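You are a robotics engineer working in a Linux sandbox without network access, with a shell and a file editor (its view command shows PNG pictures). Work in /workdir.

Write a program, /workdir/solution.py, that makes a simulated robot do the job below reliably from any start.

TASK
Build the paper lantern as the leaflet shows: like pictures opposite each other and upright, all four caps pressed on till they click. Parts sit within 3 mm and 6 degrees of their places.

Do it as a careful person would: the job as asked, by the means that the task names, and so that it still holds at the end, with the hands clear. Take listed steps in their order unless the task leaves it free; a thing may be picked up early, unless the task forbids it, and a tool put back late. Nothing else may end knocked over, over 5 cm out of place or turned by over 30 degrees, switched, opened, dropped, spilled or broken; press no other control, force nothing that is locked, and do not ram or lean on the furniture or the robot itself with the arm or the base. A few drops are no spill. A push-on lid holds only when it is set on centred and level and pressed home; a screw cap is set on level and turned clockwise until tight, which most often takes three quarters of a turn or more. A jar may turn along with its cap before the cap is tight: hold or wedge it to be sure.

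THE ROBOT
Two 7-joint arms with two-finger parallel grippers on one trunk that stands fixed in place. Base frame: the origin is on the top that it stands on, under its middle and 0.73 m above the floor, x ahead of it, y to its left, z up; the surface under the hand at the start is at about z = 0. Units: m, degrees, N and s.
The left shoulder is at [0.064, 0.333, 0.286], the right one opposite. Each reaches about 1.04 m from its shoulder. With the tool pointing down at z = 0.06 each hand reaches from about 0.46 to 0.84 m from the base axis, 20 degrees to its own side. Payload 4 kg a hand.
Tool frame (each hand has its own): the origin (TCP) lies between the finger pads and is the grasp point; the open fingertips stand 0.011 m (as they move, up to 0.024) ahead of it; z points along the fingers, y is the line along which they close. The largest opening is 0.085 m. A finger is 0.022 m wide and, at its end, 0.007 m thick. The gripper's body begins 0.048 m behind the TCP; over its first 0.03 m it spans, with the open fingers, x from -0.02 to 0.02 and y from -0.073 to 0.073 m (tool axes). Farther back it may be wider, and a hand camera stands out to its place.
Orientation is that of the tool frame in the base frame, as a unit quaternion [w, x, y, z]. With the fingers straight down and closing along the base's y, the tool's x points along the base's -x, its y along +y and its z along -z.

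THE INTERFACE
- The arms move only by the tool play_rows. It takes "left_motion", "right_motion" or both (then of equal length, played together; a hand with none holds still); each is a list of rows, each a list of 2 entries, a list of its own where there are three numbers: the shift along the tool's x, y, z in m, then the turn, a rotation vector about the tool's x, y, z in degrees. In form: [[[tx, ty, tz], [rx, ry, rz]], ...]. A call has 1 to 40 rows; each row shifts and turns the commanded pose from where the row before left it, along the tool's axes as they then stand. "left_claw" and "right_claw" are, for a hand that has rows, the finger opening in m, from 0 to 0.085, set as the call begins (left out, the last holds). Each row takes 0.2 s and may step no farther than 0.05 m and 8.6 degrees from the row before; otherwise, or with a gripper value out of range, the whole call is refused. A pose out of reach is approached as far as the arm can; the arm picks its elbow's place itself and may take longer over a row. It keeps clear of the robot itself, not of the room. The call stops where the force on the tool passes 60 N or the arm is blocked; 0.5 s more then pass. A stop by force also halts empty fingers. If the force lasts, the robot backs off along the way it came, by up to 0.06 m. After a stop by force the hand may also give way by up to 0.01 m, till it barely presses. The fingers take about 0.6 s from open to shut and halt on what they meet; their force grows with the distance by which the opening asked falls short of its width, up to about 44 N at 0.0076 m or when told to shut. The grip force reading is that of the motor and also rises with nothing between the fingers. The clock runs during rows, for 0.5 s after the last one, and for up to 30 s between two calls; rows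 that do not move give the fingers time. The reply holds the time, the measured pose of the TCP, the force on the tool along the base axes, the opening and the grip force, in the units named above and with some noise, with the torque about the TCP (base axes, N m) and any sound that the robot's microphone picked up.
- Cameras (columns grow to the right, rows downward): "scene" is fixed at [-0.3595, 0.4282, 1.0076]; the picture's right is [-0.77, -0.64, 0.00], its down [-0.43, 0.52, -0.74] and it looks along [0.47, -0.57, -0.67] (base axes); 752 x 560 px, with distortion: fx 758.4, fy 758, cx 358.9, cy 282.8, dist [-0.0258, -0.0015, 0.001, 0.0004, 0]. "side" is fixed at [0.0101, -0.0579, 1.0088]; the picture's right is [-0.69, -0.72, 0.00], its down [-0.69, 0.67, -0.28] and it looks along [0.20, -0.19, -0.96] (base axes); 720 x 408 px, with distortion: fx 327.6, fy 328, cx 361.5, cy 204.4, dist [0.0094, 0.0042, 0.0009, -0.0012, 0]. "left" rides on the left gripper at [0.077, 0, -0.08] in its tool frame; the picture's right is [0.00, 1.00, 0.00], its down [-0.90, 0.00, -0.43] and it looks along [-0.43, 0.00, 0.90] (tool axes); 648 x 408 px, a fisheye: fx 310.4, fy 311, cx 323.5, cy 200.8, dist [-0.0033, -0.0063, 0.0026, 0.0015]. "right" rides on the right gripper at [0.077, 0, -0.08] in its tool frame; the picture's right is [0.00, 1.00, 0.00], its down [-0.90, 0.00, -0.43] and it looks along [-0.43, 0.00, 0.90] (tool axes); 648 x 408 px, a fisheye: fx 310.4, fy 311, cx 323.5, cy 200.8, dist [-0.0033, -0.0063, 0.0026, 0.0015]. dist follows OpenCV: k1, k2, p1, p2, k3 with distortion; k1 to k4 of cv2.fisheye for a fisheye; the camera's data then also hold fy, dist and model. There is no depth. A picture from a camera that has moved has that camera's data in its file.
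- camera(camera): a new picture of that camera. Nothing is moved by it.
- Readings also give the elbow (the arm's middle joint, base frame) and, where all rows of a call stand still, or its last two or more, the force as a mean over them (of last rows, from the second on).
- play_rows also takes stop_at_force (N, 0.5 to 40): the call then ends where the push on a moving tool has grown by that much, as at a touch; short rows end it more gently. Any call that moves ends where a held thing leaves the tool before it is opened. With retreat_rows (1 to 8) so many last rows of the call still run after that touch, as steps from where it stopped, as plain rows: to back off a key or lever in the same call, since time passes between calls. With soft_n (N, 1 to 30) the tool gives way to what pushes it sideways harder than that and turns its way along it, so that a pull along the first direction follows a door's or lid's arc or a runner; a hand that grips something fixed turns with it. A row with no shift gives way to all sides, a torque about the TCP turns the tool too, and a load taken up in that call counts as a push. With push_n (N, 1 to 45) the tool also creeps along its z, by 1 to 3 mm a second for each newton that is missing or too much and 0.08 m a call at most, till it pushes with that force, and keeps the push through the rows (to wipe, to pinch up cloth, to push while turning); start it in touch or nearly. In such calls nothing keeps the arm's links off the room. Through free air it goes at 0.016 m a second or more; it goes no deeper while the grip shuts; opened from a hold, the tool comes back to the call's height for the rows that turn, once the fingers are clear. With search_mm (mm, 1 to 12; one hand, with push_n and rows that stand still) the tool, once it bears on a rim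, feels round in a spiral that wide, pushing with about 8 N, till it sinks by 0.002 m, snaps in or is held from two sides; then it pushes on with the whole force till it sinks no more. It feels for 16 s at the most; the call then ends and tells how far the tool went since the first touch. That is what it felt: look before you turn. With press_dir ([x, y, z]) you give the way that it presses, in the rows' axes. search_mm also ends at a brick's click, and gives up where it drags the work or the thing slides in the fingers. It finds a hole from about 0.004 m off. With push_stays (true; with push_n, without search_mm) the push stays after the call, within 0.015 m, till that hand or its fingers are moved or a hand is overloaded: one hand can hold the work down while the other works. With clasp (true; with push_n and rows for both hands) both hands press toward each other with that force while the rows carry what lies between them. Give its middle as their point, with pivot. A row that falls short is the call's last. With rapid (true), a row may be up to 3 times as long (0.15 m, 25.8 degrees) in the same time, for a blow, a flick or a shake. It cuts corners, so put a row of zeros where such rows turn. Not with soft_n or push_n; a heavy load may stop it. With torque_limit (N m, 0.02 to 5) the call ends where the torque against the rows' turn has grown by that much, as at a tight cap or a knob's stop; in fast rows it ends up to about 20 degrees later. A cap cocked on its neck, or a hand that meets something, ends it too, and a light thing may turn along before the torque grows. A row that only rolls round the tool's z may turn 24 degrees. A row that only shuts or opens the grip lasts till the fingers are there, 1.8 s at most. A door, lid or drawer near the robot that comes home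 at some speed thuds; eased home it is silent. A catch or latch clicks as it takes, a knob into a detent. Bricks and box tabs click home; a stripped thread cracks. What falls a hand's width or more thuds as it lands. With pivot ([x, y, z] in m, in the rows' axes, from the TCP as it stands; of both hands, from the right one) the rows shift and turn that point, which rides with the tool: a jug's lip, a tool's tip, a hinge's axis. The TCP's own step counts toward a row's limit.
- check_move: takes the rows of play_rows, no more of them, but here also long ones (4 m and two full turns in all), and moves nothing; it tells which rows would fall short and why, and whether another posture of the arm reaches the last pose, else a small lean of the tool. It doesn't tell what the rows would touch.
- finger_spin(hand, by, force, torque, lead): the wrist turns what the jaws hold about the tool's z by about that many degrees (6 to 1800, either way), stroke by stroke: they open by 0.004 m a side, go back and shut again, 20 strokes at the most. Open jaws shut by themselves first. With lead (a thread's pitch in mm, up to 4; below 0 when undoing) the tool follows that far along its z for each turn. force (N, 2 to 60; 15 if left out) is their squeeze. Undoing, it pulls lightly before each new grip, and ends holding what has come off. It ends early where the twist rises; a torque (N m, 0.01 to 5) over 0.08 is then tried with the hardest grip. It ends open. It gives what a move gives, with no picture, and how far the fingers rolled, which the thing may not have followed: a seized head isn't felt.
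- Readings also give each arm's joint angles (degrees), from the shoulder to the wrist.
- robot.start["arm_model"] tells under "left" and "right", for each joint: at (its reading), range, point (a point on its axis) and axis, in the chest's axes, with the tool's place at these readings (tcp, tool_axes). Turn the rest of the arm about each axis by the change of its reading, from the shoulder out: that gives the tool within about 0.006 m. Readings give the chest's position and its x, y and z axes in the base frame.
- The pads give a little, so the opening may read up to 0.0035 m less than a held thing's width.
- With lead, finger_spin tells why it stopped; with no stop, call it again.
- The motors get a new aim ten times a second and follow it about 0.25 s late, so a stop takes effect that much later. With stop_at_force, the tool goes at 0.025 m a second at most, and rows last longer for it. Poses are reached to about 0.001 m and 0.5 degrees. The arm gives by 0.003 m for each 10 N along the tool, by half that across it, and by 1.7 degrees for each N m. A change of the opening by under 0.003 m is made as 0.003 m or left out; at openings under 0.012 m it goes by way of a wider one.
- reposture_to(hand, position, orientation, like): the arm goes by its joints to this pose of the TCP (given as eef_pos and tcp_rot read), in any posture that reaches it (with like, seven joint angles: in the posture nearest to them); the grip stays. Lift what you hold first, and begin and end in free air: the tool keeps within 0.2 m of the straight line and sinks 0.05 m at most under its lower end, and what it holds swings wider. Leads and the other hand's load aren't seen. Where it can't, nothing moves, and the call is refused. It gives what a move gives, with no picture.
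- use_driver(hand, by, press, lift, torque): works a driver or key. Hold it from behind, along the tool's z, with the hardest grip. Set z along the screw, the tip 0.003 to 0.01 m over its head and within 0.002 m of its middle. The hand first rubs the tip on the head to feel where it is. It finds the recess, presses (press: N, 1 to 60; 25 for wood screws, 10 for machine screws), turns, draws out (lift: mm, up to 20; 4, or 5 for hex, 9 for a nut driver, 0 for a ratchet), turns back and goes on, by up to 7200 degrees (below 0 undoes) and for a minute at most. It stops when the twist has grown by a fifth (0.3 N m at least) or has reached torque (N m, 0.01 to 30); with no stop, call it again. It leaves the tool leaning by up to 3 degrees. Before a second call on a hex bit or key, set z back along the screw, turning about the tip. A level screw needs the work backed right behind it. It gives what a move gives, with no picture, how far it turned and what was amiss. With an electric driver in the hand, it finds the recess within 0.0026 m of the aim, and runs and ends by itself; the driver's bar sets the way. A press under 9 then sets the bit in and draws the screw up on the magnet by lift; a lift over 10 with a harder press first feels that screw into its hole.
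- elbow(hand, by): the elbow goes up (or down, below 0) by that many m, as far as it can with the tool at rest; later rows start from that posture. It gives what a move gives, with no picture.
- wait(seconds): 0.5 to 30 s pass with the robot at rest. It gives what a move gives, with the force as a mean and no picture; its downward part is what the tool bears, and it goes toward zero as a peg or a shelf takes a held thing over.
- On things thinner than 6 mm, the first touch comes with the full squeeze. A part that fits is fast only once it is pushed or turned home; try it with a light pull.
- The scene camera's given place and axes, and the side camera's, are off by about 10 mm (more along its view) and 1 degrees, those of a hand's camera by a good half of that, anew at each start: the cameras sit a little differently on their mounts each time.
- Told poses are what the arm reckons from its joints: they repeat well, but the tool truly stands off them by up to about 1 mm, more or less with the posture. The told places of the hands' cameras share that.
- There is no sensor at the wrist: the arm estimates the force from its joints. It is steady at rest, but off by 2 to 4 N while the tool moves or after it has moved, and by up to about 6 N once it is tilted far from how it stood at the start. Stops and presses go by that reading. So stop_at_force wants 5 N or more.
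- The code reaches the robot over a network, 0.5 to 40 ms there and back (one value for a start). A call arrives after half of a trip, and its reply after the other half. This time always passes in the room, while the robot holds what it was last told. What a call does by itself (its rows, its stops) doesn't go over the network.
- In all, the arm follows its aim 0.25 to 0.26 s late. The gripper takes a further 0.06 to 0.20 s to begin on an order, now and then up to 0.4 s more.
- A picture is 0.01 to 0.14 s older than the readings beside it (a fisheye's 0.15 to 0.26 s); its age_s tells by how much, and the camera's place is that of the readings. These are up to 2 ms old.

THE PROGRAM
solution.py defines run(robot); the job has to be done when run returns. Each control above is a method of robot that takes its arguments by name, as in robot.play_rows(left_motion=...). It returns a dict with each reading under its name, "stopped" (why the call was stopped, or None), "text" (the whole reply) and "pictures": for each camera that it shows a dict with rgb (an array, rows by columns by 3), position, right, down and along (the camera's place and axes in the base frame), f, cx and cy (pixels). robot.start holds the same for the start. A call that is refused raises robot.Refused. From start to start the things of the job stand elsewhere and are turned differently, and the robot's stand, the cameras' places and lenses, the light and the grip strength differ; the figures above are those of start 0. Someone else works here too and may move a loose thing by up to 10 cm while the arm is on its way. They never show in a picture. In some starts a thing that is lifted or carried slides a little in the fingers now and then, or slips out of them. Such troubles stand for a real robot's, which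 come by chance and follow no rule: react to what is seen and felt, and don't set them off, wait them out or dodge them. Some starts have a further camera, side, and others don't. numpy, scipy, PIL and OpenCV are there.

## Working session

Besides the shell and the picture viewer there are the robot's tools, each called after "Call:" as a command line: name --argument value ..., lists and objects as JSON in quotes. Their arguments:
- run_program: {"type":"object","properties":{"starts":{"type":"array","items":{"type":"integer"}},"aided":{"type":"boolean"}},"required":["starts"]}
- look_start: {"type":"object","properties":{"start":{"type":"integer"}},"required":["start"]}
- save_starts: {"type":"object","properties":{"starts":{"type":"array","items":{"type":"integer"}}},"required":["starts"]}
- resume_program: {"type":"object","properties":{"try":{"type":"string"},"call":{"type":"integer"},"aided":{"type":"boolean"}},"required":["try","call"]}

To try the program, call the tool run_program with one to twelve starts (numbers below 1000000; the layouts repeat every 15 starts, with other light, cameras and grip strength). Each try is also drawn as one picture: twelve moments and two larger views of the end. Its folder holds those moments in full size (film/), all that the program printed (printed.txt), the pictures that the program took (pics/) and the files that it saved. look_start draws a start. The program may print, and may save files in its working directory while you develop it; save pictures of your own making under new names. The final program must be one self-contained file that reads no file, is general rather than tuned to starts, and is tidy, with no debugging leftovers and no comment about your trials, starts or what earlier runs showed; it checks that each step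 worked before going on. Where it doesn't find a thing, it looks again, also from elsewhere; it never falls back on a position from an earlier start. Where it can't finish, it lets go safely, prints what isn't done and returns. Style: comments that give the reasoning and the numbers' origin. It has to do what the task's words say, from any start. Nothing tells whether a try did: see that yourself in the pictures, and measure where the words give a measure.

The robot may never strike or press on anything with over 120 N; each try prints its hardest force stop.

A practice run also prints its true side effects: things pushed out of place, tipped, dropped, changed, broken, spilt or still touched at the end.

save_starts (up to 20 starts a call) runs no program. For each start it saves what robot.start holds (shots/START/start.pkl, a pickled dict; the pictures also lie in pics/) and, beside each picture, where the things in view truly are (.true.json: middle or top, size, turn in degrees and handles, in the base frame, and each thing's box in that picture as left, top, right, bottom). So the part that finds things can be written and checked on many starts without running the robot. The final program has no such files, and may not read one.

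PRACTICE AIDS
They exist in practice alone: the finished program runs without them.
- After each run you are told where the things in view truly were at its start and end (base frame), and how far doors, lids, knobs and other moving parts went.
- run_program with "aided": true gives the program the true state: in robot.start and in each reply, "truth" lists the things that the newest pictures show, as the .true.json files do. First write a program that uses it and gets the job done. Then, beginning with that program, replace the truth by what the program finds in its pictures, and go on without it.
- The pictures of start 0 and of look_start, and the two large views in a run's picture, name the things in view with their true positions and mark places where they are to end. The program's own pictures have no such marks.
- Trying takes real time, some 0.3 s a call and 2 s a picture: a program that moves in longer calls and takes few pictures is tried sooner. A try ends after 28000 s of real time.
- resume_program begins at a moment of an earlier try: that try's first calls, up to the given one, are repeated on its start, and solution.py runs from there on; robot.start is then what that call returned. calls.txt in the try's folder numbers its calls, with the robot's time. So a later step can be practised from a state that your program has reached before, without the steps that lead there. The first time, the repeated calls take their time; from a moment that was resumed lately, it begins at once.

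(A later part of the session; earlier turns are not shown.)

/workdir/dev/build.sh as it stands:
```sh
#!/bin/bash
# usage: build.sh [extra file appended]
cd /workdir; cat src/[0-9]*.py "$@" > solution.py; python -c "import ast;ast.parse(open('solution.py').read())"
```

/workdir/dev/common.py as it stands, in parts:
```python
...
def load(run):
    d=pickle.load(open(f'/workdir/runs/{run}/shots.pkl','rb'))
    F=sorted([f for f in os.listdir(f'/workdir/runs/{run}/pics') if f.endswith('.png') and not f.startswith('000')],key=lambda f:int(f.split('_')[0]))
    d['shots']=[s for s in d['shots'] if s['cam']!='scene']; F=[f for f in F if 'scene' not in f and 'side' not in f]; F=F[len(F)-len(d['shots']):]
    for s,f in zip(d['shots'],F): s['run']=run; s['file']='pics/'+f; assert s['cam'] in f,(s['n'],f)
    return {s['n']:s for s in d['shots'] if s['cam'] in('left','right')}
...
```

Call:
run_program --starts '[1000,1001,1002,1003,1004,1005,1006,1007]' --aided false

```text
start 1000: the program ran to its end; ended at 1431 s after 993 calls; force stops 0; side effects: none; picture: runs/028_start1000/film.png
truly, at the start (base frame, m): lantern base middle [0.221, -0.105, 0.013], turned -5.0 degrees; battery candle middle [0.09, -0.098, 0.036], turned 118.0 degrees; grooved post middle [0.354, -0.318, 0.095], turned -97.0 degrees; grooved post middle [0.348, -0.368, 0.095], turned -7.0 degrees; grooved post middle [0.343, -0.417, 0.095], turned -97.0 degrees; grooved post middle [0.337, -0.467, 0.095], turned 173.0 degrees; toadstool panel middle [0.156, 0.079, 0.071], turned -72.0 degrees; fir panel middle [0.199, 0.093, 0.071], turned -72.0 degrees; toadstool panel middle [0.284, 0.121, 0.071], turned -72.0 degrees; fir panel middle [0.242, 0.107, 0.071],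 turned -72.0 degrees; crown frame middle [0.189, -0.524, 0.006], turned 26.0 degrees; post cap middle [0.069, -0.155, 0.011], turned 77.0 degrees; post cap middle [-0.004, -0.251, 0.011], turned -174.0 degrees; post cap middle [-0.017, -0.349, 0.011], turned 29.0 degrees; post cap middle [0.258, -0.308, 0.011], turned 138.0 degrees; paper lantern leaflet middle [0.516, -0.106, 0.133], turned -96.0 degrees
truly, at the end (base frame, m): lantern base middle [0.221, -0.105, 0.013], turned -5.0 degrees; battery candle middle [0.221, -0.105, 0.052], turned 123.0 degrees; grooved post middle [0.157, -0.158, 0.097], turned -5.0 degrees; grooved post middle [0.274, -0.167, 0.097], turned 87.0 degrees; grooved post middle [0.283, -0.052, 0.097], turned 175.0 degrees; grooved post middle [0.168, -0.042, 0.097], turned -93.0 degrees; toadstool panel middle [0.278, -0.109, 0.091], turned -95.0 degrees; fir panel middle [0.225, -0.047, 0.091], turned -5.0 degrees; toadstool panel middle [0.163, -0.1, 0.091], turned -95.0 degrees; fir panel middle [0.215, -0.163, 0.091], turned 175.0 degrees; crown frame middle [0.221, -0.105, 0.163], turned -5.0 degrees; post cap middle [0.168, -0.042, 0.18], turned 102.0 degrees; post cap middle [0.157, -0.159, 0.18], turned 120.0 degrees; post cap middle [0.274, -0.167, 0.18], turned 113.0 degrees; post cap middle [0.284, -0.052, 0.18], turned 162.0 degrees
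Going on after this: the candle is not where it was
The lantern is built.

start 1001: the program ran to its end; ended at 1151 s after 817 calls; force stops 0; side effects: none; picture: runs/028_start1001/film.png
truly, at the start (base frame, m): lantern base middle [0.393, -0.286, 0.013], turned -143.0 degrees; battery candle middle [0.594, -0.252, 0.036], turned 111.0 degrees; grooved post middle [0.272, -0.157, 0.095], turned 137.0 degrees; grooved post middle [0.235, -0.123, 0.095], turned -133.0 degrees; grooved post middle [0.199, -0.089, 0.095], turned 137.0 degrees; grooved post middle [0.163, -0.055, 0.095], turned 47.0 degrees; toadstool panel middle [0.566, -0.392, 0.071], turned 138.0 degrees; fir panel middle [0.536, -0.425, 0.071], turned 138.0 degrees; toadstool panel middle [0.476, -0.491, 0.071], turned 138.0 degrees; fir panel middle [0.506, -0.458, 0.071], turned 138.0 degrees; crown frame middle [0.284, 0.045, 0.006], turned -154.0 degrees; post cap middle [0.323, -0.404, 0.011], turned 21.0 degrees; post cap middle [0.643, -0.182, 0.011], turned -65.0 degrees; post cap middle [0.428, -0.059, 0.011], turned -98.0 degrees; post cap middle [0.535, -0.127, 0.011], turned 129.0 degrees; paper lantern leaflet middle [0.266, -0.551, 0.133], turned 140.0 degrees
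truly, at the end (base frame, m): lantern base middle [0.393, -0.286, 0.013], turned -143.0 degrees; battery candle middle [0.392, -0.285, 0.052], turned 118.0 degrees; grooved post middle [0.381, -0.367, 0.097], turned 38.0 degrees; grooved post middle [0.311, -0.274, 0.097], turned -53.0 degrees; grooved post middle [0.474, -0.297, 0.097], turned 128.0 degrees; grooved post middle [0.404, -0.205, 0.097], turned -142.0 degrees; toadstool panel middle [0.428, -0.332, 0.091], turned -143.0 degrees; fir panel middle [0.346, -0.32, 0.091], turned 127.0 degrees; toadstool panel middle [0.358, -0.24, 0.091], turned -143.0 degrees; fir panel middle [0.439, -0.251, 0.091], turned 127.0 degrees; crown frame middle [0.285, -0.087, 0.023], turned -137.0 degrees; post cap middle [0.323, -0.404, 0.011], turned 21.0 degrees; post cap middle [0.643, -0.182, 0.011], turned -65.0 degrees; post cap middle [0.428, -0.059, 0.011], turned -98.0 degrees; post cap middle [0.535, -0.127, 0.011], turned 129.0 degrees; paper lantern leaflet middle [0.266, -0.551, 0.133], turned 140.0 degrees
Going on after this: the panel is not where it was
Going on after this: the crown slipped out of the right hand
Cannot finish: a crown is nowhere to be seen
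Not done: put in 1 crown, put in 4 cap

start 1002: the program ran to its end; ended at 1225 s after 878 calls; force stops 1, the hardest at 61 N; side effects: none; picture: runs/028_start1002/film.png
truly, at the start (base frame, m): lantern base middle [0.365, -0.311, 0.013], turned -145.0 degrees; battery candle middle [0.244, -0.467, 0.036], turned 170.0 degrees; grooved post middle [0.51, -0.366, 0.095], turned -39.0 degrees; grooved post middle [0.549, -0.397, 0.095], turned 51.0 degrees; grooved post middle [0.588, -0.429, 0.095], turned -39.0 degrees; grooved post middle [0.627, -0.46, 0.095], turned -129.0 degrees; toadstool panel middle [0.073, -0.155, 0.071], turned -45.0 degrees; fir panel middle [0.104, -0.123, 0.071], turned -45.0 degrees; toadstool panel middle [0.168, -0.059, 0.071], turned -45.0 degrees; fir panel middle [0.136, -0.091, 0.071], turned -45.0 degrees; crown frame middle [0.498, -0.623, 0.006], turned 58.0 degrees; post cap middle [0.014, -0.235, 0.011], turned -78.0 degrees; post cap middle [0.236, -0.24, 0.011], turned 60.0 degrees; post cap middle [0.189, -0.408, 0.011], turned 144.0 degrees; post cap middle [0.276, -0.557, 0.011], turned 78.0 degrees; paper lantern leaflet middle [0.61, -0.157, 0.133], turned -32.0 degrees
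truly, at the end (base frame, m): lantern base middle [0.365, -0.311, 0.013], turned -145.0 degrees; battery candle middle [0.366, -0.311, 0.052], turned -156.0 degrees; grooved post middle [0.284, -0.297, 0.097], turned -55.0 degrees; grooved post middle [0.351, -0.392, 0.097], turned 35.0 degrees; grooved post middle [0.446, -0.325, 0.097], turned 125.0 degrees; grooved post middle [0.379, -0.23, 0.097], turned -147.0 degrees; toadstool panel middle [0.331, -0.263, 0.091], turned 35.0 degrees; fir panel middle [0.412, -0.278, 0.091], turned 125.0 degrees; toadstool panel middle [0.398, -0.359, 0.091], turned -145.0 degrees; fir panel middle [0.318, -0.344, 0.091], turned -55.0 degrees; crown frame middle [0.365, -0.31, 0.163], turned 125.0 degrees; post cap middle [0.351, -0.392, 0.18], turned -73.0 degrees; post cap middle [0.379, -0.23, 0.18], turned 96.0 degrees; post cap middle [0.284, -0.297, 0.18], turned 148.0 degrees; post cap middle [0.446, -0.325, 0.18], turned 115.0 degrees
Going on after this: the left hand did not arrive: stopped in row 14 (left hand): the force on the tool passed its limit at 61 N (the readings are from after the stop); the commanded pose is now the measured one
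Going on after this: no free path for the left hand
The lantern is built.

start 1003: the program ran to its end; ended at 1124 s after 888 calls; force stops 0; side effects: none; picture: runs/028_start1003/film.png
truly, at the start (base frame, m): lantern base middle [0.419, -0.026, 0.013], turned -153.0 degrees; battery candle middle [0.648, -0.116, 0.036], turned -33.0 degrees; grooved post middle [0.352, 0.154, 0.095], turned 88.0 degrees; grooved post middle [0.354, 0.204, 0.095], turned 178.0 degrees; grooved post middle [0.355, 0.254, 0.095], turned 88.0 degrees; grooved post middle [0.357, 0.304, 0.095], turned -2.0 degrees; toadstool panel middle [0.572, -0.233, 0.071], turned 95.0 degrees; fir panel middle [0.527, -0.238, 0.071], turned 95.0 degrees; toadstool panel middle [0.438, -0.246, 0.071], turned 95.0 degrees; fir panel middle [0.482, -0.242, 0.071], turned 95.0 degrees; crown frame middle [0.546, 0.299, 0.006], turned -64.0 degrees; post cap middle [0.629, 0.076, 0.011], turned -90.0 degrees; post cap middle [0.561, 0.015, 0.011], turned 172.0 degrees; post cap middle [0.609, 0.03, 0.011], turned -119.0 degrees; post cap middle [0.416, 0.284, 0.011], turned -79.0 degrees; panel rack middle [0.507, -0.239, 0.014], turned 95.0 degrees
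truly, at the end (base frame, m): lantern base middle [0.419, -0.026, 0.013], turned -153.0 degrees; battery candle middle [0.42, -0.026, 0.052], turned -6.0 degrees; grooved post middle [0.395, -0.104, 0.097], turned 28.0 degrees; grooved post middle [0.497, -0.051, 0.097], turned 117.0 degrees; grooved post middle [0.342, -0.001, 0.097], turned -63.0 degrees; grooved post middle [0.444, 0.053, 0.097], turned -152.0 degrees; toadstool panel middle [0.392, 0.026, 0.091], turned -152.0 degrees; fir panel middle [0.369, -0.053, 0.091], turned 117.0 degrees; toadstool panel middle [0.446, -0.078, 0.091], turned 27.0 degrees; fir panel middle [0.471, 0.002, 0.091], turned 117.0 degrees; crown frame middle [0.419, -0.026, 0.163], turned -62.0 degrees; post cap middle [0.394, -0.105, 0.18], turned -92.0 degrees; post cap middle [0.497, -0.051, 0.18], turned 173.0 degrees; post cap middle [0.341, -0.001, 0.182], turned -90.0 degrees; post cap middle [0.444, 0.053, 0.18], turned -114.0 degrees
Going on after this: the panel slipped out of the right hand
The lantern is built.

start 1004: the program ran to its end; ended at 1192 s after 904 calls; force stops 0; side effects: none; picture: runs/028_start1004/film.png
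truly, at the start (base frame, m): lantern base middle [0.49, -0.007, 0.013], turned 79.0 degrees; battery candle middle [0.652, -0.143, 0.036], turned -122.0 degrees; grooved post middle [0.435, 0.175, 0.095], turned 103.0 degrees; grooved post middle [0.424, 0.224, 0.095], turned -167.0 degrees; grooved post middle [0.413, 0.273, 0.095], turned 103.0 degrees; grooved post middle [0.401, 0.322, 0.095], turned 13.0 degrees; toadstool panel middle [0.549, -0.211, 0.071], turned 88.0 degrees; fir panel middle [0.504, -0.209, 0.071], turned 88.0 degrees; toadstool panel middle [0.414, -0.206, 0.071], turned 88.0 degrees; fir panel middle [0.459, -0.208, 0.071], turned 88.0 degrees; crown frame middle [0.573, 0.262, 0.006], turned -87.0 degrees; post cap middle [0.637, -0.239, 0.011], turned -95.0 degrees; post cap middle [0.618, 0.032, 0.011], turned 27.0 degrees; post cap middle [0.613, 0.093, 0.011], turned 63.0 degrees; post cap middle [0.357, 0.103, 0.011], turned -15.0 degrees; panel rack middle [0.484, -0.208, 0.014], turned 88.0 degrees
truly, at the end (base frame, m): lantern base middle [0.49, -0.007, 0.013], turned 79.0 degrees; battery candle middle [0.491, -0.006, 0.052], turned -102.0 degrees; grooved post middle [0.558, 0.039, 0.097], turned 169.0 degrees; grooved post middle [0.535, -0.075, 0.097], turned 79.0 degrees; grooved post middle [0.422, -0.052, 0.097], turned -12.0 degrees; grooved post middle [0.444, 0.061, 0.097], turned -103.0 degrees; toadstool panel middle [0.547, -0.018, 0.091], turned 79.0 degrees; fir panel middle [0.479, -0.063, 0.091], turned 169.0 degrees; toadstool panel middle [0.433, 0.004, 0.091], turned 79.0 degrees; fir panel middle [0.501, 0.05, 0.091], turned 169.0 degrees; crown frame middle [0.49, -0.007, 0.163], turned 169.0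 degrees; post cap middle [0.535, -0.075, 0.18], turned -77.0 degrees; post cap middle [0.444, 0.061, 0.18], turned 12.0 degrees; post cap middle [0.558, 0.039, 0.18], turned 55.0 degrees; post cap middle [0.422, -0.052, 0.18], turned -26.0 degrees
Going on after this: the post slipped out of the left hand
The lantern is built.

start 1005: the program ran to its end; ended at 1973 s after 1224 calls; force stops 0; side effects: none; picture: runs/028_start1005/film.png
truly, at the start (base frame, m): lantern base middle [0.272, -0.188, 0.013], turned -66.0 degrees; battery candle middle [0.03, -0.193, 0.036], turned 2.0 degrees; grooved post middle [0.342, -0.397, 0.095], turned -106.0 degrees; grooved post middle [0.329, -0.445, 0.095], turned -16.0 degrees; grooved post middle [0.315, -0.493, 0.095], turned -106.0 degrees; grooved post middle [0.301, -0.541, 0.095], turned 164.0 degrees; toadstool panel middle [0.201, 0.03, 0.071], turned -92.0 degrees; fir panel middle [0.246, 0.029, 0.071], turned -92.0 degrees; toadstool panel middle [0.336, 0.026, 0.071], turned -92.0 degrees; fir panel middle [0.291, 0.027, 0.071], turned -92.0 degrees; crown frame middle [0.061, -0.575, 0.006], turned -9.0 degrees; post cap middle [0.059, -0.069, 0.011], turned -114.0 degrees; post cap middle [0.028, -0.255, 0.011], turned 112.0 degrees; post cap middle [0.17, -0.352, 0.011], turned 143.0 degrees; post cap middle [0.141, -0.434, 0.011], turned -18.0 degrees; paper lantern leaflet middle [0.526, -0.309, 0.133], turned -96.0 degrees
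truly, at the end (base frame, m): lantern base middle [0.272, -0.188, 0.013], turned -66.0 degrees; battery candle middle [0.272, -0.189, 0.052], turned 27.0 degrees; grooved post middle [0.243, -0.265, 0.097], turned 25.0 degrees; grooved post middle [0.195, -0.16, 0.097], turned -65.0 degrees; grooved post middle [0.348, -0.217, 0.097], turned 114.0 degrees; grooved post middle [0.3, -0.111, 0.097], turned -156.0 degrees; toadstool panel middle [0.295, -0.241, 0.091], turned -155.0 degrees; fir panel middle [0.219, -0.213, 0.091], turned -65.0 degrees; toadstool panel middle [0.247, -0.136, 0.091], turned -155.0 degrees; fir panel middle [0.324, -0.164, 0.091], turned -66.0 degrees; crown frame middle [0.272, -0.188, 0.163], turned 25.0 degrees; post cap middle [0.348, -0.217, 0.18], turned 131.0 degrees; post cap middle [0.195, -0.16, 0.18], turned -14.0 degrees; post cap middle [0.3, -0.111, 0.18], turned 143.0 degrees; post cap middle [0.243, -0.265, 0.18], turned 6.0 degrees
Going on after this: no free path for the left hand
Going on after this: the cap is not where it was
Going on after this: the cap slipped out of the left hand
The lantern is built.

start 1006: the program ran to its end; ended at 1911 s after 1343 calls; force stops 0; side effects: none; picture: runs/028_start1006/film.png
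truly, at the start (base frame, m): lantern base middle [0.276, -0.162, 0.013], turned -162.0 degrees; battery candle middle [0.104, -0.151, 0.036], turned -104.0 degrees; grooved post middle [0.331, -0.324, 0.095], turned -106.0 degrees; grooved post middle [0.317, -0.372, 0.095], turned -16.0 degrees; grooved post middle [0.303, -0.42, 0.095], turned -106.0 degrees; grooved post middle [0.289, -0.468, 0.095], turned 164.0 degrees; toadstool panel middle [0.206, 0.139, 0.071], turned -90.0 degrees; fir panel middle [0.251, 0.139, 0.071], turned -90.0 degrees; toadstool panel middle [0.341, 0.139, 0.071], turned -90.0 degrees; fir panel middle [0.296, 0.139, 0.071], turned -90.0 degrees; crown frame middle [0.094, -0.49, 0.006], turned 14.0 degrees; post cap middle [0.126, -0.009, 0.011], turned -177.0 degrees; post cap middle [0.099, 0.167, 0.011], turned 59.0 degrees; post cap middle [0.09, 0.031, 0.011], turned -101.0 degrees; post cap middle [0.049, -0.189, 0.011], turned -118.0 degrees; paper lantern leaflet middle [0.515, -0.074, 0.133], turned -86.0 degrees
truly, at the end (base frame, m): lantern base middle [0.276, -0.162, 0.013], turned -162.0 degrees; battery candle middle [0.276, -0.163, 0.052], turned -85.0 degrees; grooved post middle [0.203, -0.124, 0.097], turned -72.0 degrees; grooved post middle [0.238, -0.235, 0.097], turned 18.0 degrees; grooved post middle [0.349, -0.2, 0.097], turned 108.0 degrees; grooved post middle [0.314, -0.09, 0.097], turned -163.0 degrees; toadstool panel middle [0.258, -0.107, 0.091], turned -162.0 degrees; fir panel middle [0.331, -0.146, 0.091], turned -72.0 degrees; toadstool panel middle [0.293, -0.217, 0.091], turned -163.0 degrees; fir panel middle [0.22, -0.179, 0.091], turned -72.0 degrees; crown frame middle [0.094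, -0.49, 0.006], turned 14.0 degrees; post cap middle [0.126, -0.009, 0.011], turned -177.0 degrees; post cap middle [0.099, 0.167, 0.011], turned 59.0 degrees; post cap middle [0.09, 0.031, 0.011], turned -101.0 degrees; post cap middle [0.049, -0.189, 0.011], turned -118.0 degrees
Going on after this: the panel is not where it was
Going on after this: the panel does not sit right
Going on after this: the fingers met something on their way to the panel
Going on after this: the fingers met something on their way to the panel
Going on after this: the fingers met something on their way to the panel
Going on after this: the fingers met something on their way to the panel
Going on after this: the fingers met something on their way to the panel
Going on after this: the fingers met something on their way to the panel
Going on after this: the fingers met something on their way to the panel
Going on after this: the fingers met something on their way to the panel
Going on after this: the fingers met something on their way to the panel
Going on after this: the fingers met something on their way to the panel
Going on after this: the fingers met something on their way to the panel
Going on after this: the panel is not where it was
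Going on after this: the fingers met something on their way to the panel
Going on after this: the fingers met something on their way to the panel
Going on after this: the fingers met something on their way to the panel
Going on after this: the fingers met something on their way to the panel
Going on after this: the fingers met something on their way to the panel
Going on after this: the fingers met something on their way to the panel
Going on after this: the fingers met something on their way to the panel
Going on after this: the fingers met something on their way to the panel
Going on after this: the fingers met something on their way to the panel
Going on after this: the fingers met something on their way to the panel
Going on after this: the fingers met something on their way to the panel
Going on after this: the fingers met something on their way to the panel
Going on after this: the fingers met something on their way to the panel
Going on after this: the fingers met something on their way to the panel
Going on after this: the fingers met something on their way to the panel
Going on after this: the fingers met something on their way to the panel
Cannot finish: too many things went wrong
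Not done: put in 1 fir panel, put in 1 crown, put in 4 cap

start 1007: the program ran to its end; ended at 1062 s after 827 calls; force stops 0; side effects: none; picture: runs/028_start1007/film.png
truly, at the start (base frame, m): lantern base middle [0.348, 0.228, 0.013], turned 96.0 degrees; battery candle middle [0.283, 0.047, 0.036], turned 121.0 degrees; grooved post middle [0.385, 0.414, 0.095], turned 47.0 degrees; grooved post middle [0.419, 0.451, 0.095], turned 137.0 degrees; grooved post middle [0.453, 0.488, 0.095], turned 47.0 degrees; grooved post middle [0.487, 0.524, 0.095], turned -43.0 degrees; toadstool panel middle [0.211, 0.09, 0.071], turned 53.0 degrees; fir panel middle [0.175, 0.117, 0.071], turned 53.0 degrees; toadstool panel middle [0.104, 0.172, 0.071], turned 53.0 degrees; fir panel middle [0.14, 0.145, 0.071], turned 53.0 degrees; crown frame middle [0.712, 0.42, 0.006], turned -63.0 degrees; post cap middle [0.566, 0.173, 0.011], turned 19.0 degrees; post cap middle [0.456, 0.119, 0.011], turned 53.0 degrees; post cap middle [0.443, 0.371, 0.011], turned -121.0 degrees; post cap middle [0.632, 0.243, 0.011], turned -62.0 degrees; paper lantern leaflet middle [0.262, 0.535, 0.133], turned 37.0 degrees
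truly, at the end (base frame, m): lantern base middle [0.348, 0.228, 0.013], turned 96.0 degrees; grooved post middle [0.285, 0.279, 0.097], turned -85.0 degrees; grooved post middle [0.412, 0.176, 0.097], turned 96.0 degrees; grooved post middle [0.297, 0.164, 0.097], turned 6.0 degrees; grooved post middle [0.4, 0.291, 0.097], turned -175.0 degrees; toadstool panel middle [0.342, 0.285, 0.091], turned 6.0 degrees; fir panel middle [0.406, 0.234, 0.091], turned 96.0 degrees; toadstool panel middle [0.354, 0.169, 0.091], turned -174.0 degrees; fir panel middle [0.29, 0.222, 0.091], turned 96.0 degrees; crown frame middle [0.349, 0.228, 0.163], turned -84.0 degrees; post cap middle [0.297, 0.164, 0.18], turned -5.0 degrees; post cap middle [0.412, 0.176, 0.18], turned 58.0 degrees; post cap middle [0.285, 0.279, 0.18], turned -145.0 degrees; post cap middle [0.4, 0.291, 0.18], turned -56.0 degrees; paper lantern leaflet middle [0.262, 0.535, 0.133], turned 37.0 degrees
The lantern is built.
```

View /workdir/runs/028_start1001/film.png

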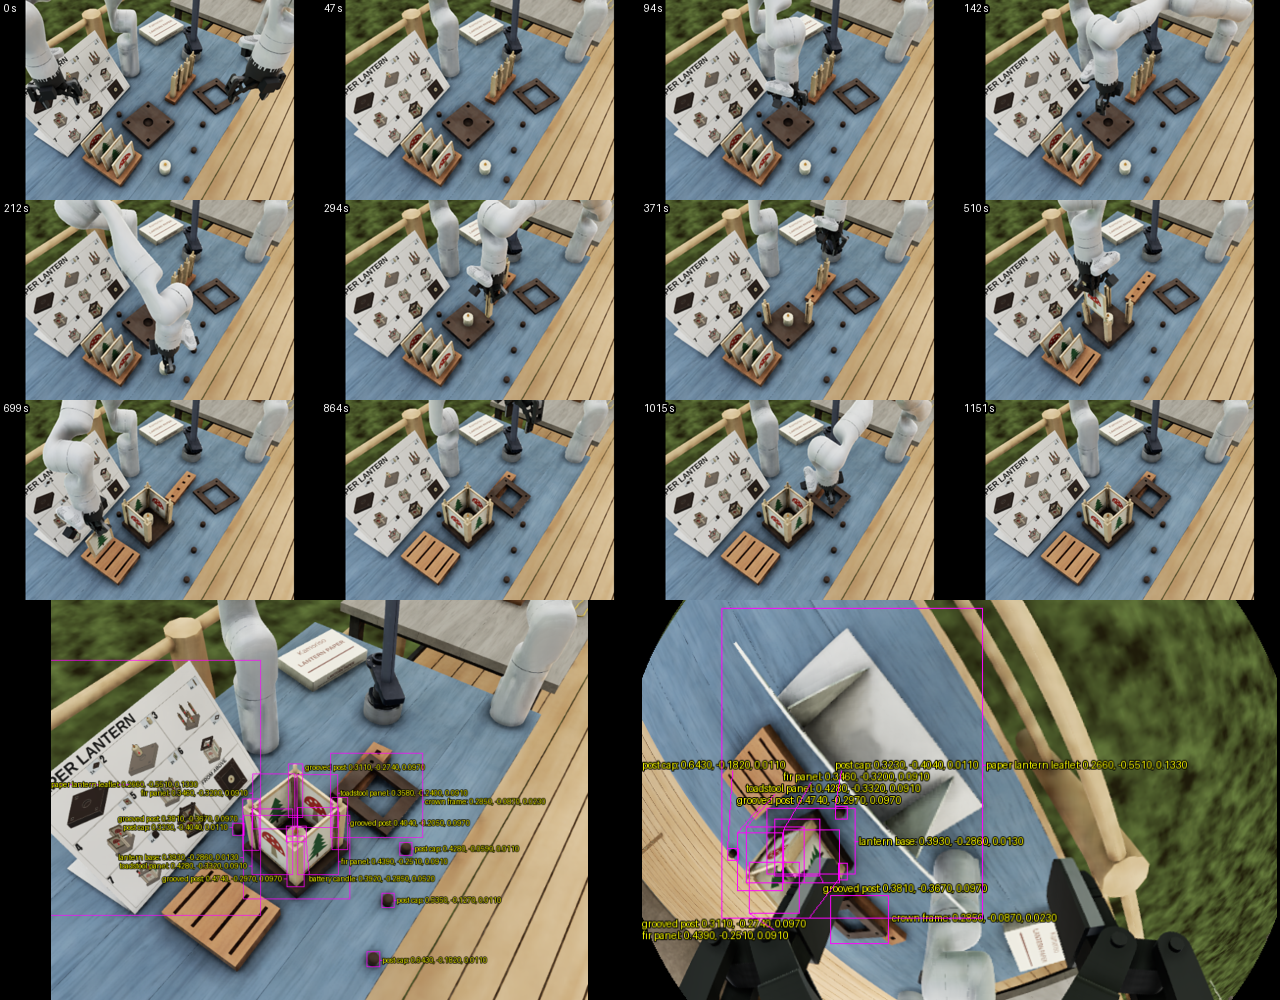

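```bash
cd /workdir; dev/build.sh dev/trace.py; head -3 runs/028_start1002/calls.txt; cat runs/028_start1002/printed.txt | head
```

```text
1 0.1 s check_move
2 2.4 s play_rows
3 2.5 s check_move
Going on after this: the left hand did not arrive: stopped in row 14 (left hand): the force on the tool passed its limit at 61 N (the readings are from after the stop); the commanded pose is now the measured one
Going on after this: no free path for the left hand
The lantern is built.
```

Call:
run_program --starts '[1001,1002,1006,1005]' --aided true

```text
start 1001: the program ran to its end; ended at 1106 s after 839 calls; force stops 0; side effects: none; picture: runs/029_start1001/film.png
truly, at the start (base frame, m): lantern base middle [0.393, -0.286, 0.013], turned -143.0 degrees; battery candle middle [0.594, -0.252, 0.036], turned 111.0 degrees; grooved post middle [0.272, -0.157, 0.095], turned 137.0 degrees; grooved post middle [0.235, -0.123, 0.095], turned -133.0 degrees; grooved post middle [0.199, -0.089, 0.095], turned 137.0 degrees; grooved post middle [0.163, -0.055, 0.095], turned 47.0 degrees; toadstool panel middle [0.566, -0.392, 0.071], turned 138.0 degrees; fir panel middle [0.536, -0.425, 0.071], turned 138.0 degrees; toadstool panel middle [0.476, -0.491, 0.071], turned 138.0 degrees; fir panel middle [0.506, -0.458, 0.071], turned 138.0 degrees; crown frame middle [0.284, 0.045, 0.006], turned -154.0 degrees; post cap middle [0.323, -0.404, 0.011], turned 21.0 degrees; post cap middle [0.643, -0.182, 0.011], turned -65.0 degrees; post cap middle [0.428, -0.059, 0.011], turned -98.0 degrees; post cap middle [0.535, -0.127, 0.011], turned 129.0 degrees; paper lantern leaflet middle [0.266, -0.551, 0.133], turned 140.0 degrees
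truly, at the end (base frame, m): lantern base middle [0.393, -0.286, 0.013], turned -143.0 degrees; battery candle middle [0.392, -0.285, 0.052], turned 117.0 degrees; grooved post middle [0.382, -0.367, 0.097], turned 37.0 degrees; grooved post middle [0.312, -0.275, 0.097], turned -53.0 degrees; grooved post middle [0.474, -0.297, 0.097], turned 127.0 degrees; grooved post middle [0.404, -0.205, 0.097], turned -143.0 degrees; toadstool panel middle [0.428, -0.333, 0.091], turned -143.0 degrees; fir panel middle [0.439, -0.25, 0.091], turned 127.0 degrees; toadstool panel middle [0.358, -0.24, 0.091], turned -143.0 degrees; fir panel middle [0.346, -0.321, 0.091], turned 127.0 degrees; crown frame middle [0.394, -0.286, 0.163], turned 127.0 degrees; post cap middle [0.312, -0.275, 0.18], turned 58.0 degrees; post cap middle [0.382, -0.367, 0.18], turned -89.0 degrees; post cap middle [0.404, -0.205, 0.18], turned -122.0 degrees; post cap middle [0.474, -0.297, 0.18], turned 105.0 degrees; paper lantern leaflet middle [0.266, -0.551, 0.133], turned 140.0 degrees

start 1002: the program ran to its end; ended at 1216 s after 892 calls; force stops 1, the hardest at 61 N; side effects: none; picture: runs/029_start1002/film.png
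truly, at the start (base frame, m): lantern base middle [0.365, -0.311, 0.013], turned -145.0 degrees; battery candle middle [0.244, -0.467, 0.036], turned 170.0 degrees; grooved post middle [0.51, -0.366, 0.095], turned -39.0 degrees; grooved post middle [0.549, -0.397, 0.095], turned 51.0 degrees; grooved post middle [0.588, -0.429, 0.095], turned -39.0 degrees; grooved post middle [0.627, -0.46, 0.095], turned -129.0 degrees; toadstool panel middle [0.073, -0.155, 0.071], turned -45.0 degrees; fir panel middle [0.104, -0.123, 0.071], turned -45.0 degrees; toadstool panel middle [0.168, -0.059, 0.071], turned -45.0 degrees; fir panel middle [0.136, -0.091, 0.071], turned -45.0 degrees; crown frame middle [0.498, -0.623, 0.006], turned 58.0 degrees; post cap middle [0.014, -0.235, 0.011], turned -78.0 degrees; post cap middle [0.236, -0.24, 0.011], turned 60.0 degrees; post cap middle [0.189, -0.408, 0.011], turned 144.0 degrees; post cap middle [0.276, -0.557, 0.011], turned 78.0 degrees; paper lantern leaflet middle [0.61, -0.157, 0.133], turned -32.0 degrees
truly, at the end (base frame, m): lantern base middle [0.365, -0.311, 0.013], turned -145.0 degrees; battery candle middle [0.366, -0.311, 0.052], turned -155.0 degrees; grooved post middle [0.284, -0.297, 0.097], turned -55.0 degrees; grooved post middle [0.351, -0.392, 0.097], turned 35.0 degrees; grooved post middle [0.446, -0.325, 0.097], turned 125.0 degrees; grooved post middle [0.379, -0.231, 0.097], turned -145.0 degrees; toadstool panel middle [0.331, -0.264, 0.091], turned 35.0 degrees; fir panel middle [0.412, -0.278, 0.091], turned 125.0 degrees; toadstool panel middle [0.399, -0.359, 0.091], turned -145.0 degrees; fir panel middle [0.318, -0.344, 0.091], turned -55.0 degrees; crown frame middle [0.365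, -0.311, 0.163], turned 125.0 degrees; post cap middle [0.351, -0.392, 0.182], turned -73.0 degrees; post cap middle [0.379, -0.231, 0.18], turned 96.0 degrees; post cap middle [0.284, -0.297, 0.18], turned 148.0 degrees; post cap middle [0.446, -0.325, 0.18], turned 114.0 degrees

start 1006: the program ran to its end; ended at 1140 s after 874 calls; force stops 0; side effects: none; picture: runs/029_start1006/film.png
truly, at the start (base frame, m): lantern base middle [0.276, -0.162, 0.013], turned -162.0 degrees; battery candle middle [0.104, -0.151, 0.036], turned -104.0 degrees; grooved post middle [0.331, -0.324, 0.095], turned -106.0 degrees; grooved post middle [0.317, -0.372, 0.095], turned -16.0 degrees; grooved post middle [0.303, -0.42, 0.095], turned -106.0 degrees; grooved post middle [0.289, -0.468, 0.095], turned 164.0 degrees; toadstool panel middle [0.206, 0.139, 0.071], turned -90.0 degrees; fir panel middle [0.251, 0.139, 0.071], turned -90.0 degrees; toadstool panel middle [0.341, 0.139, 0.071], turned -90.0 degrees; fir panel middle [0.296, 0.139, 0.071], turned -90.0 degrees; crown frame middle [0.094, -0.49, 0.006], turned 14.0 degrees; post cap middle [0.126, -0.009, 0.011], turned -177.0 degrees; post cap middle [0.099, 0.167, 0.011], turned 59.0 degrees; post cap middle [0.09, 0.031, 0.011], turned -101.0 degrees; post cap middle [0.049, -0.189, 0.011], turned -118.0 degrees; paper lantern leaflet middle [0.515, -0.074, 0.133], turned -86.0 degrees
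truly, at the end (base frame, m): lantern base middle [0.276, -0.162, 0.013], turned -162.0 degrees; battery candle middle [0.276, -0.163, 0.052], turned -85.0 degrees; grooved post middle [0.203, -0.125, 0.097], turned -72.0 degrees; grooved post middle [0.239, -0.235, 0.097], turned 19.0 degrees; grooved post middle [0.349, -0.2, 0.097], turned 108.0 degrees; grooved post middle [0.314, -0.089, 0.097], turned -164.0 degrees; toadstool panel middle [0.258, -0.107, 0.091], turned -162.0 degrees; fir panel middle [0.331, -0.145, 0.091], turned -72.0 degrees; toadstool panel middle [0.294, -0.217, 0.091], turned -162.0 degrees; fir panel middle [0.221, -0.18, 0.091], turned -72.0 degrees; crown frame middle [0.277, -0.163, 0.163], turned 18.0 degrees; post cap middle [0.349, -0.2, 0.18], turned -159.0 degrees; post cap middle [0.314, -0.089, 0.18], turned 17.0 degrees; post cap middle [0.203, -0.125, 0.18], turned -142.0 degrees; post cap middle [0.239, -0.235, 0.18], turned -102.0 degrees

start 1005: the program ran to its end; ended at 1266 s after 884 calls; force stops 0; side effects: none; picture: runs/029_start1005/film.png
truly, at the start (base frame, m): lantern base middle [0.272, -0.188, 0.013], turned -66.0 degrees; battery candle middle [0.03, -0.193, 0.036], turned 2.0 degrees; grooved post middle [0.342, -0.397, 0.095], turned -106.0 degrees; grooved post middle [0.329, -0.445, 0.095], turned -16.0 degrees; grooved post middle [0.315, -0.493, 0.095], turned -106.0 degrees; grooved post middle [0.301, -0.541, 0.095], turned 164.0 degrees; toadstool panel middle [0.201, 0.03, 0.071], turned -92.0 degrees; fir panel middle [0.246, 0.029, 0.071], turned -92.0 degrees; toadstool panel middle [0.336, 0.026, 0.071], turned -92.0 degrees; fir panel middle [0.291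, 0.027, 0.071], turned -92.0 degrees; crown frame middle [0.061, -0.575, 0.006], turned -9.0 degrees; post cap middle [0.059, -0.069, 0.011], turned -114.0 degrees; post cap middle [0.028, -0.255, 0.011], turned 112.0 degrees; post cap middle [0.17, -0.352, 0.011], turned 143.0 degrees; post cap middle [0.141, -0.434, 0.011], turned -18.0 degrees; paper lantern leaflet middle [0.526, -0.309, 0.133], turned -96.0 degrees
truly, at the end (base frame, m): lantern base middle [0.272, -0.188, 0.013], turned -66.0 degrees; battery candle middle [0.272, -0.188, 0.052], turned 33.0 degrees; grooved post middle [0.243, -0.265, 0.097], turned 24.0 degrees; grooved post middle [0.195, -0.159, 0.097], turned -66.0 degrees; grooved post middle [0.348, -0.217, 0.097], turned 115.0 degrees; grooved post middle [0.3, -0.111, 0.097], turned -157.0 degrees; toadstool panel middle [0.248, -0.135, 0.091], turned -155.0 degrees; fir panel middle [0.219, -0.212, 0.091], turned -66.0 degrees; toadstool panel middle [0.295, -0.242, 0.091], turned -156.0 degrees; fir panel middle [0.324, -0.164, 0.091], turned -66.0 degrees; crown frame middle [0.272, -0.188, 0.163], turned 24.0 degrees; post cap middle [0.3, -0.11, 0.18], turned -91.0 degrees; post cap middle [0.243, -0.265, 0.18], turned 47.0 degrees; post cap middle [0.195, -0.159, 0.18], turned -163.0 degrees; post cap middle [0.348, -0.217, 0.18], turned 3.0 degrees
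```

```bash
cd /workdir; python dev/judge.py 029 230 | grep -v "left the tool\|slipped out"; grep -n -B3 -A3 "61 N" runs/029_start1002/printed.txt | cut -c1-250 | head -20; grep -B4 -A3 "61 N" runs/029_start1002/log.txt | cut -c1-260
```

```text
== 029_start1001 OK ['real time 977 s, cpu 149 s']
    The lantern is built.
== 029_start1002 OK ['real time 1084 s, cpu 182 s']
    Going on after this: the left hand did not arrive: stopped in row 14 (left hand): the force on the tool passed its limit at 61 N (the readings are from after the stop); the commanded pose is now the measured one
    Going on after this: no free path for the left hand
    The lantern is built.
== 029_start1005 OK ['real time 1149 s, cpu 231 s']
    Going on after this: the candle is not where it was
    The lantern is built.
== 029_start1006 OK ['real time 977 s, cpu 135 s']
    The lantern is built.
139-    [772] check_part cap(1) 0.56 by [ 0. -0. -0.] 0.0 err [-0.7 -1.7 -2. ] 0.1 t0 
140-  [786] t=1038.8 play_rows  ['heard: snap'] [0.4457, -0.3267, 0.2149] F [-0.1, 0.3, 17.6] 0.0 29.3
141-MOVE [789] t=1042 left cap [ 0.236 -0.241  0.   ] to base cost 12 lean 0/0 cpu 11.6
142:  [795] t=1064.8 play_rows stopped in row 14 (left hand): the force on the tool passed  ['stops so far: 1, the hardest at 61 N'] [0.3864, 0.4622, 0.1815] F [-1.2, -0.7, -1.2] 0.0489 0.5
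143:Going on after this: the left hand did not arrive: stopped in row 14 (left hand): the force on the tool passed its limit at 61 N (the readings are from after the stop); the commanded pose is now the measured one
144:  [796] t=1065.8 play_rows  ['stops so far: 1, the hardest at 61 N'] [0.3857, 0.4639, 0.1806] F [-0.7, 0.6, 0.5] 0.0491 0.0
145:  [797] t=1067.3 play_rows  ['stops so far: 1, the hardest at 61 N'] [0.4037, 0.4649, 0.2384] F [0.3, -0.1, 0.1] 0.0491 0.1
146:  [799] t=1072.5 play_rows  ['stops so far: 1, the hardest at 61 N'] [0.1593, -0.1967, 0.2551] F [0.3, 0.2, -0.8] 0.0853 0.0
147:  [800] t=1073.2 play_rows  ['stops so far: 1, the hardest at 61 N'] [0.1596, -0.1965, 0.2552] F [0.3, 0.3, -0.7] 0.0853 0.0
148:  [803] t=1075.6 play_rows  ['stops so far: 1, the hardest at 61 N'] [0.0536, -0.016, 0.4503] F [0.1, -0.3, -0.1] 0.0853 0.0
149:  [804] t=1083.0 reposture_to  ['stops so far: 1, the hardest at 61 N'] [0.2658, 0.0512, 0.4503] F [0.7, 0.2, -1.4] 0.0853 0.0
150:  [806] t=1085.2 play_rows  ['stops so far: 1, the hardest at 61 N'] [0.2808, -0.1639, 0.2509] F [-1.1, 2.2, -1.3] 0.0853 0.1
151:  [807] t=1085.9 play_rows  ['stops so far: 1, the hardest at 61 N'] [0.2806, -0.1638, 0.2514] F [-1.2, 2.1, -1.3] 0.0853 0.1
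152:  [810] t=1089.9 play_rows  ['stops so far: 1, the hardest at 61 N'] [0.2816, -0.2413, 0.2648] F [-0.2, 0.2, 0.4] 0.0853 0.1
153:  [811] t=1090.7 play_rows  ['stops so far: 1, the hardest at 61 N'] [0.2817, -0.2411, 0.2651] F [-0.3, 0.2, 0.3] 0.0853 0.0
154-    [812] review panel rack(1) 0.65 by [2.7 3.2 0. ] 0.0 err [-0.5 -0.8  0. ] 0.3 t0 
155-    [812] review base(14) 0.80 by [ 1.7  0.6 -0. ] 0.0 err [ 1.2 -1.1  0.1] 0.1 t0 
156-    [812] review cap(1) 0.85 by [0.5 0.2 0. ] 0.0 err [ 0.4 -0.8 -0. ] 0.1 t0 
157-MOVE [812] t=1091 left cap [ 0.236 -0.241  0.   ] to base cost 12 lean 0/0 cpu 11.7
158:  [814] t=1106.8 play_rows  ['stops so far: 1, the hardest at 61 N'] [0.2185, 0.0208, 0.4519] F [-0.2, 0.5, -0.2] 0.0853 0.0
789 1042.4 r command<straight<press 4 [  0.1   0.2 -51. ]  -> [0.4419, -0.3273, 0.2507] lean 1.1 yaw 0.1 F [0.0, 0.2, -0.1] op 0.0 31.2 q [-19, 16, -24, 100, 7, 66, -8] 
791 1055.8 r command<travel<rise 6 [ -37.8   -0.3 -199. ]  -> [0.4068, -0.3263, 0.4504] lean 0.1 yaw -0.2 F [0.7, -0.4, -0.3] op 0.0 31.2 q [-19, 6, -23, 74, 2, 100, -3] 
792 1057.7 r command<reposture<park<go<fetch 0   -> [0.3353, -0.5397, 0.45] lean 0.0 yaw -37.7 F [-0.2, 0.2, 0.0] op 0.0 31.4 q [-40, 5, -3, 75, 0, 100, 0] 
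793 1060.1 r command<reposture<park<go<fetch 0   -> [0.1488, -0.6645, 0.4498] lean 0.4 yaw -74.9 F [-0.3, 1.6, -0.5] op 0.0 30.9 q [-69, 5, 7, 76, -1, 100, 1] 
795 1064.8 l command<travel<go 39 [606.8 303.2 301.9] 0.044 -> [0.3864, 0.4622, 0.1815] lean 17.5 yaw -18.2 F [-1.2, -0.7, -1.2] op 0.0489 0.5 q [-34, 29, -24, 99, 16, 72, 21] stopped in row 14 (left hand): the force on the tool passed its limit at 61 N (the r
796 1065.8 l command<set_fingers<recover 2 [0. 0. 0.] 0.0489 -> [0.3857, 0.4639, 0.1806] lean 17.3 yaw -18.0 F [-0.7, 0.6, 0.5] op 0.0491 0.0 q [-35, 29, -24, 100, 15, 72, 22] 
797 1067.3 l command<straight<recover 5 [ -0.   0. -60.]  -> [0.4037, 0.4649, 0.2384] lean 17.1 yaw -18.0 F [0.3, -0.1, 0.1] op 0.0491 0.1 q [-34, 26, -25, 91, 14, 83, 24] 
799 1072.5 l command<travel<go 21 [ 636.4  273.9 -167. ] 0.085 -> [0.1593, -0.1967, 0.2551] lean 24.0 yaw -147.6 F [0.3, 0.2, -0.8] op 0.0853 0.0 q [58, 36, -56, 88, 55, 73, 24] 
```

```bash
cd /workdir; grep "^79[0-9]\|^8[012][0-9]" runs/029_start1002/log.txt | cut -c1-230 | tail -22; grep " l " runs/029_start1002/log.txt | awk '$1<795' | tail -3 | cut -c1-230; python - <<'E'
import json,glob
for f in glob.glob('runs/029_start1002/pics/000_scene.json'): print(json.load(open(f)))
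E
ls runs/029_start1002/film
```

```text
796 1065.8 l command<set_fingers<recover 2 [0. 0. 0.] 0.0489 -> [0.3857, 0.4639, 0.1806] lean 17.3 yaw -18.0 F [-0.7, 0.6, 0.5] op 0.0491 0.0 q [-35, 29, -24, 100, 15, 72, 22] 
797 1067.3 l command<straight<recover 5 [ -0.   0. -60.]  -> [0.4037, 0.4649, 0.2384] lean 17.1 yaw -18.0 F [0.3, -0.1, 0.1] op 0.0491 0.1 q [-34, 26, -25, 91, 14, 83, 24] 
799 1072.5 l command<travel<go 21 [ 636.4  273.9 -167. ] 0.085 -> [0.1593, -0.1967, 0.2551] lean 24.0 yaw -147.6 F [0.3, 0.2, -0.8] op 0.0853 0.0 q [58, 36, -56, 88, 55, 73, 24] 
800 1073.2 l command<steady_look<view_of 1 [0. 0. 0.]  -> [0.1596, -0.1965, 0.2552] lean 24.0 yaw -147.6 F [0.3, 0.3, -0.7] op 0.0853 0.0 q [58, 36, -56, 88, 55, 73, 24] 
803 1075.6 l command<travel<rise 8 [ -56.   158.8 -226.8]  -> [0.0536, -0.016, 0.4503] lean 0.2 yaw -137.2 F [0.1, -0.3, -0.1] op 0.0853 0.0 q [37, 14, -72, 74, 14, 102, 31] 
804 1083.0 l command<reposture<go<aim_at<view_of 0   -> [0.2658, 0.0512, 0.4503] lean 0.3 yaw 47.9 F [0.7, 0.2, -1.4] op 0.0853 0.0 q [49, 5, -5, 75, 0, 100, -102] 
806 1085.2 l command<travel<go 8 [-112.9  148.2  222. ] 0.085 -> [0.2808, -0.1639, 0.2509] lean 23.9 yaw 59.8 F [-1.1, 2.2, -1.3] op 0.0853 0.1 q [51, 27, -4, 87, -24, 58, -103] 
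807 1085.9 l command<steady_look<view_of 1 [0. 0. 0.]  -> [0.2806, -0.1638, 0.2514] lean 23.9 yaw 59.8 F [-1.2, 2.1, -1.3] op 0.0853 0.1 q [51, 27, -4, 87, -24, 58, -103] 
810 1089.9 l command<travel<go 16 [-18.8  64.5   4.8] 0.085 -> [0.2816, -0.2413, 0.2648] lean 12.4 yaw -60.3 F [-0.2, 0.2, 0.4] op 0.0853 0.1 q [57, 52, -22, 37, 5, 97, -11] 
811 1090.7 l command<steady_look<view_of 1 [0. 0. 0.]  -> [0.2817, -0.2411, 0.2651] lean 12.3 yaw -60.1 F [-0.3, 0.2, 0.3] op 0.0853 0.0 q [57, 52, -22, 37, 5, 97, -11] 
814 1106.8 l command<travel<rise 9 [-270.9  -55.1 -177. ]  -> [0.2185, 0.0208, 0.4519] lean 0.2 yaw -59.2 F [-0.2, 0.5, -0.2] op 0.0853 0.0 q [44, 6, -22, 74, 3, 100, -6] 
815 1113.2 l command<reposture<go<fetch<advance 0   -> [0.1783, 0.0044, 0.4496] lean 0.4 yaw -177.1 F [0.4, 0.0, -0.5] op 0.0853 0.1 q [62, 5, -9, 75, 1, 100, 106] 
816 1114.2 l command<set_fingers<recover 2 [0. 0. 0.] 0.085 -> [0.1783, 0.0044, 0.4496] lean 0.4 yaw -177.1 F [0.3, 0.0, -0.5] op 0.0853 0.1 q [62, 5, -9, 75, 1, 100, 106] 
817 1115.7 l command<straight<recover 5 [ -0.   0. -60.]  -> [0.178, 0.0049, 0.5099] lean 0.4 yaw -177.1 F [0.0, 0.0, -1.3] op 0.0853 0.0 q [67, 7, -4, 61, 1, 112, 107] 
819 1123.8 l command<travel<go 13 [  -1.1 -238.2  427.7] 0.044 -> [0.2183, -0.2317, 0.0812] lean 14.5 yaw 150.1 F [0.6, 1.5, -0.2] op 0.0444 0.1 q [77, 44, -5, 86, 22, 42, 114] 
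820 1124.5 l command<steady_look<fetch 1 [0. 0. 0.]  -> [0.2184, -0.2317, 0.0815] lean 14.5 yaw 150.1 F [0.6, 1.7, -0.1] op 0.0444 0.1 q [77, 44, -5, 86, 22, 42, 114] 
824 1126.8 l command<straight<settle 2 [-3.   1.3 15.3]  -> [0.2261, -0.2334, 0.0674] lean 15.0 yaw 150.2 F [0.2, 0.4, -0.2] op 0.0444 0.2 q [77, 46, -4, 87, 23, 40, 114] 
825 1127.5 l command<straight<settle 1 [ 0.7 -1.1 -0.2]  -> [0.2244, -0.234, 0.0674] lean 15.2 yaw 150.1 F [1.0, 1.0, 0.5] op 0.0444 0.0 q [77, 46, -4, 87, 23, 40, 113] 
826 1128.3 l command<straight<settle 1 [-0.4  0.3  0.1]  -> [0.2244, -0.2341, 0.0674] lean 15.2 yaw 150.1 F [0.9, 0.9, 0.5] op 0.0444 0.0 q [77, 46, -4, 87, 23, 40, 113] 
827 1129.0 l command<straight<settle 1 [-0.4  0.4  0.1]  -> [0.2251, -0.2339, 0.0674] lean 15.0 yaw 150.2 F [0.1, 0.3, -0.1] op 0.0444 0.0 q [77, 46, -4, 87, 23, 40, 114] 
828 1131.1 l command<feel<fetch 8 [ 0.1 -0.  40. ]  -> [0.2339, -0.2384, 0.0281] lean 15.0 yaw 150.0 F [0.4, 0.5, 0.6] op 0.0444 0.0 q [77, 50, -3, 86, 24, 36, 112] 
829 1131.9 l command<straight<settle 1 [-0.5 -0.6 -0.6]  -> [0.2341, -0.2397, 0.0294] lean 14.8 yaw 150.2 F [0.3, 0.2, -0.7] op 0.0444 0.1 q [76, 50, -4, 86, 24, 36, 113] 
730 979.0 l command<travel<rise 10 [ -56.3  317.5 -196.4]  -> [0.1767, 0.003, 0.4507] lean 0.2 yaw -150.2 F [1.1, -0.3, 0.3] op 0.0 29.8 q [34, 8, -44, 74, 6, 100, 74] 
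731 981.7 l command<reposture<park<go<fetch 0   -> [0.4057, 0.3439, 0.4503] lean 0.1 yaw -37.6 F [0.5, -0.1, -0.3] op 0.0 30.2 q [-7, 5, -6, 75, 1, 100, 40] 
732 985.5 l command<reposture<park<go<fetch 0   -> [0.149, 0.6648, 0.4503] lean 0.3 yaw 74.9 F [0.6, 0.8, -0.5] op 0.0 29.3 q [-71, 5, 6, 75, -1, 100, 1] 
{'position': [0.5489, -1.0243, 1.1861], 'right': [0.9458, 0.3246, 0.0], 'down': [0.2794, -0.8141, -0.5091], 'along': [-0.1653, 0.4815, -0.8607], 'f': 758.4, 'cx': 358.9, 'cy': 282.8, 'fy': 758.0, 'dist': [-0.0258, -0.0015, 0.001, 0.0004, 0], 'model': 'radial', 'age_s': 0.025}
00_0s.png
01_48s.png
02_102s.png
03_149s.png
04_239s.png
05_333s.png
06_416s.png
07_572s.png
08_788s.png
09_974s.png
10_1142s.png
11_1216s.png
```

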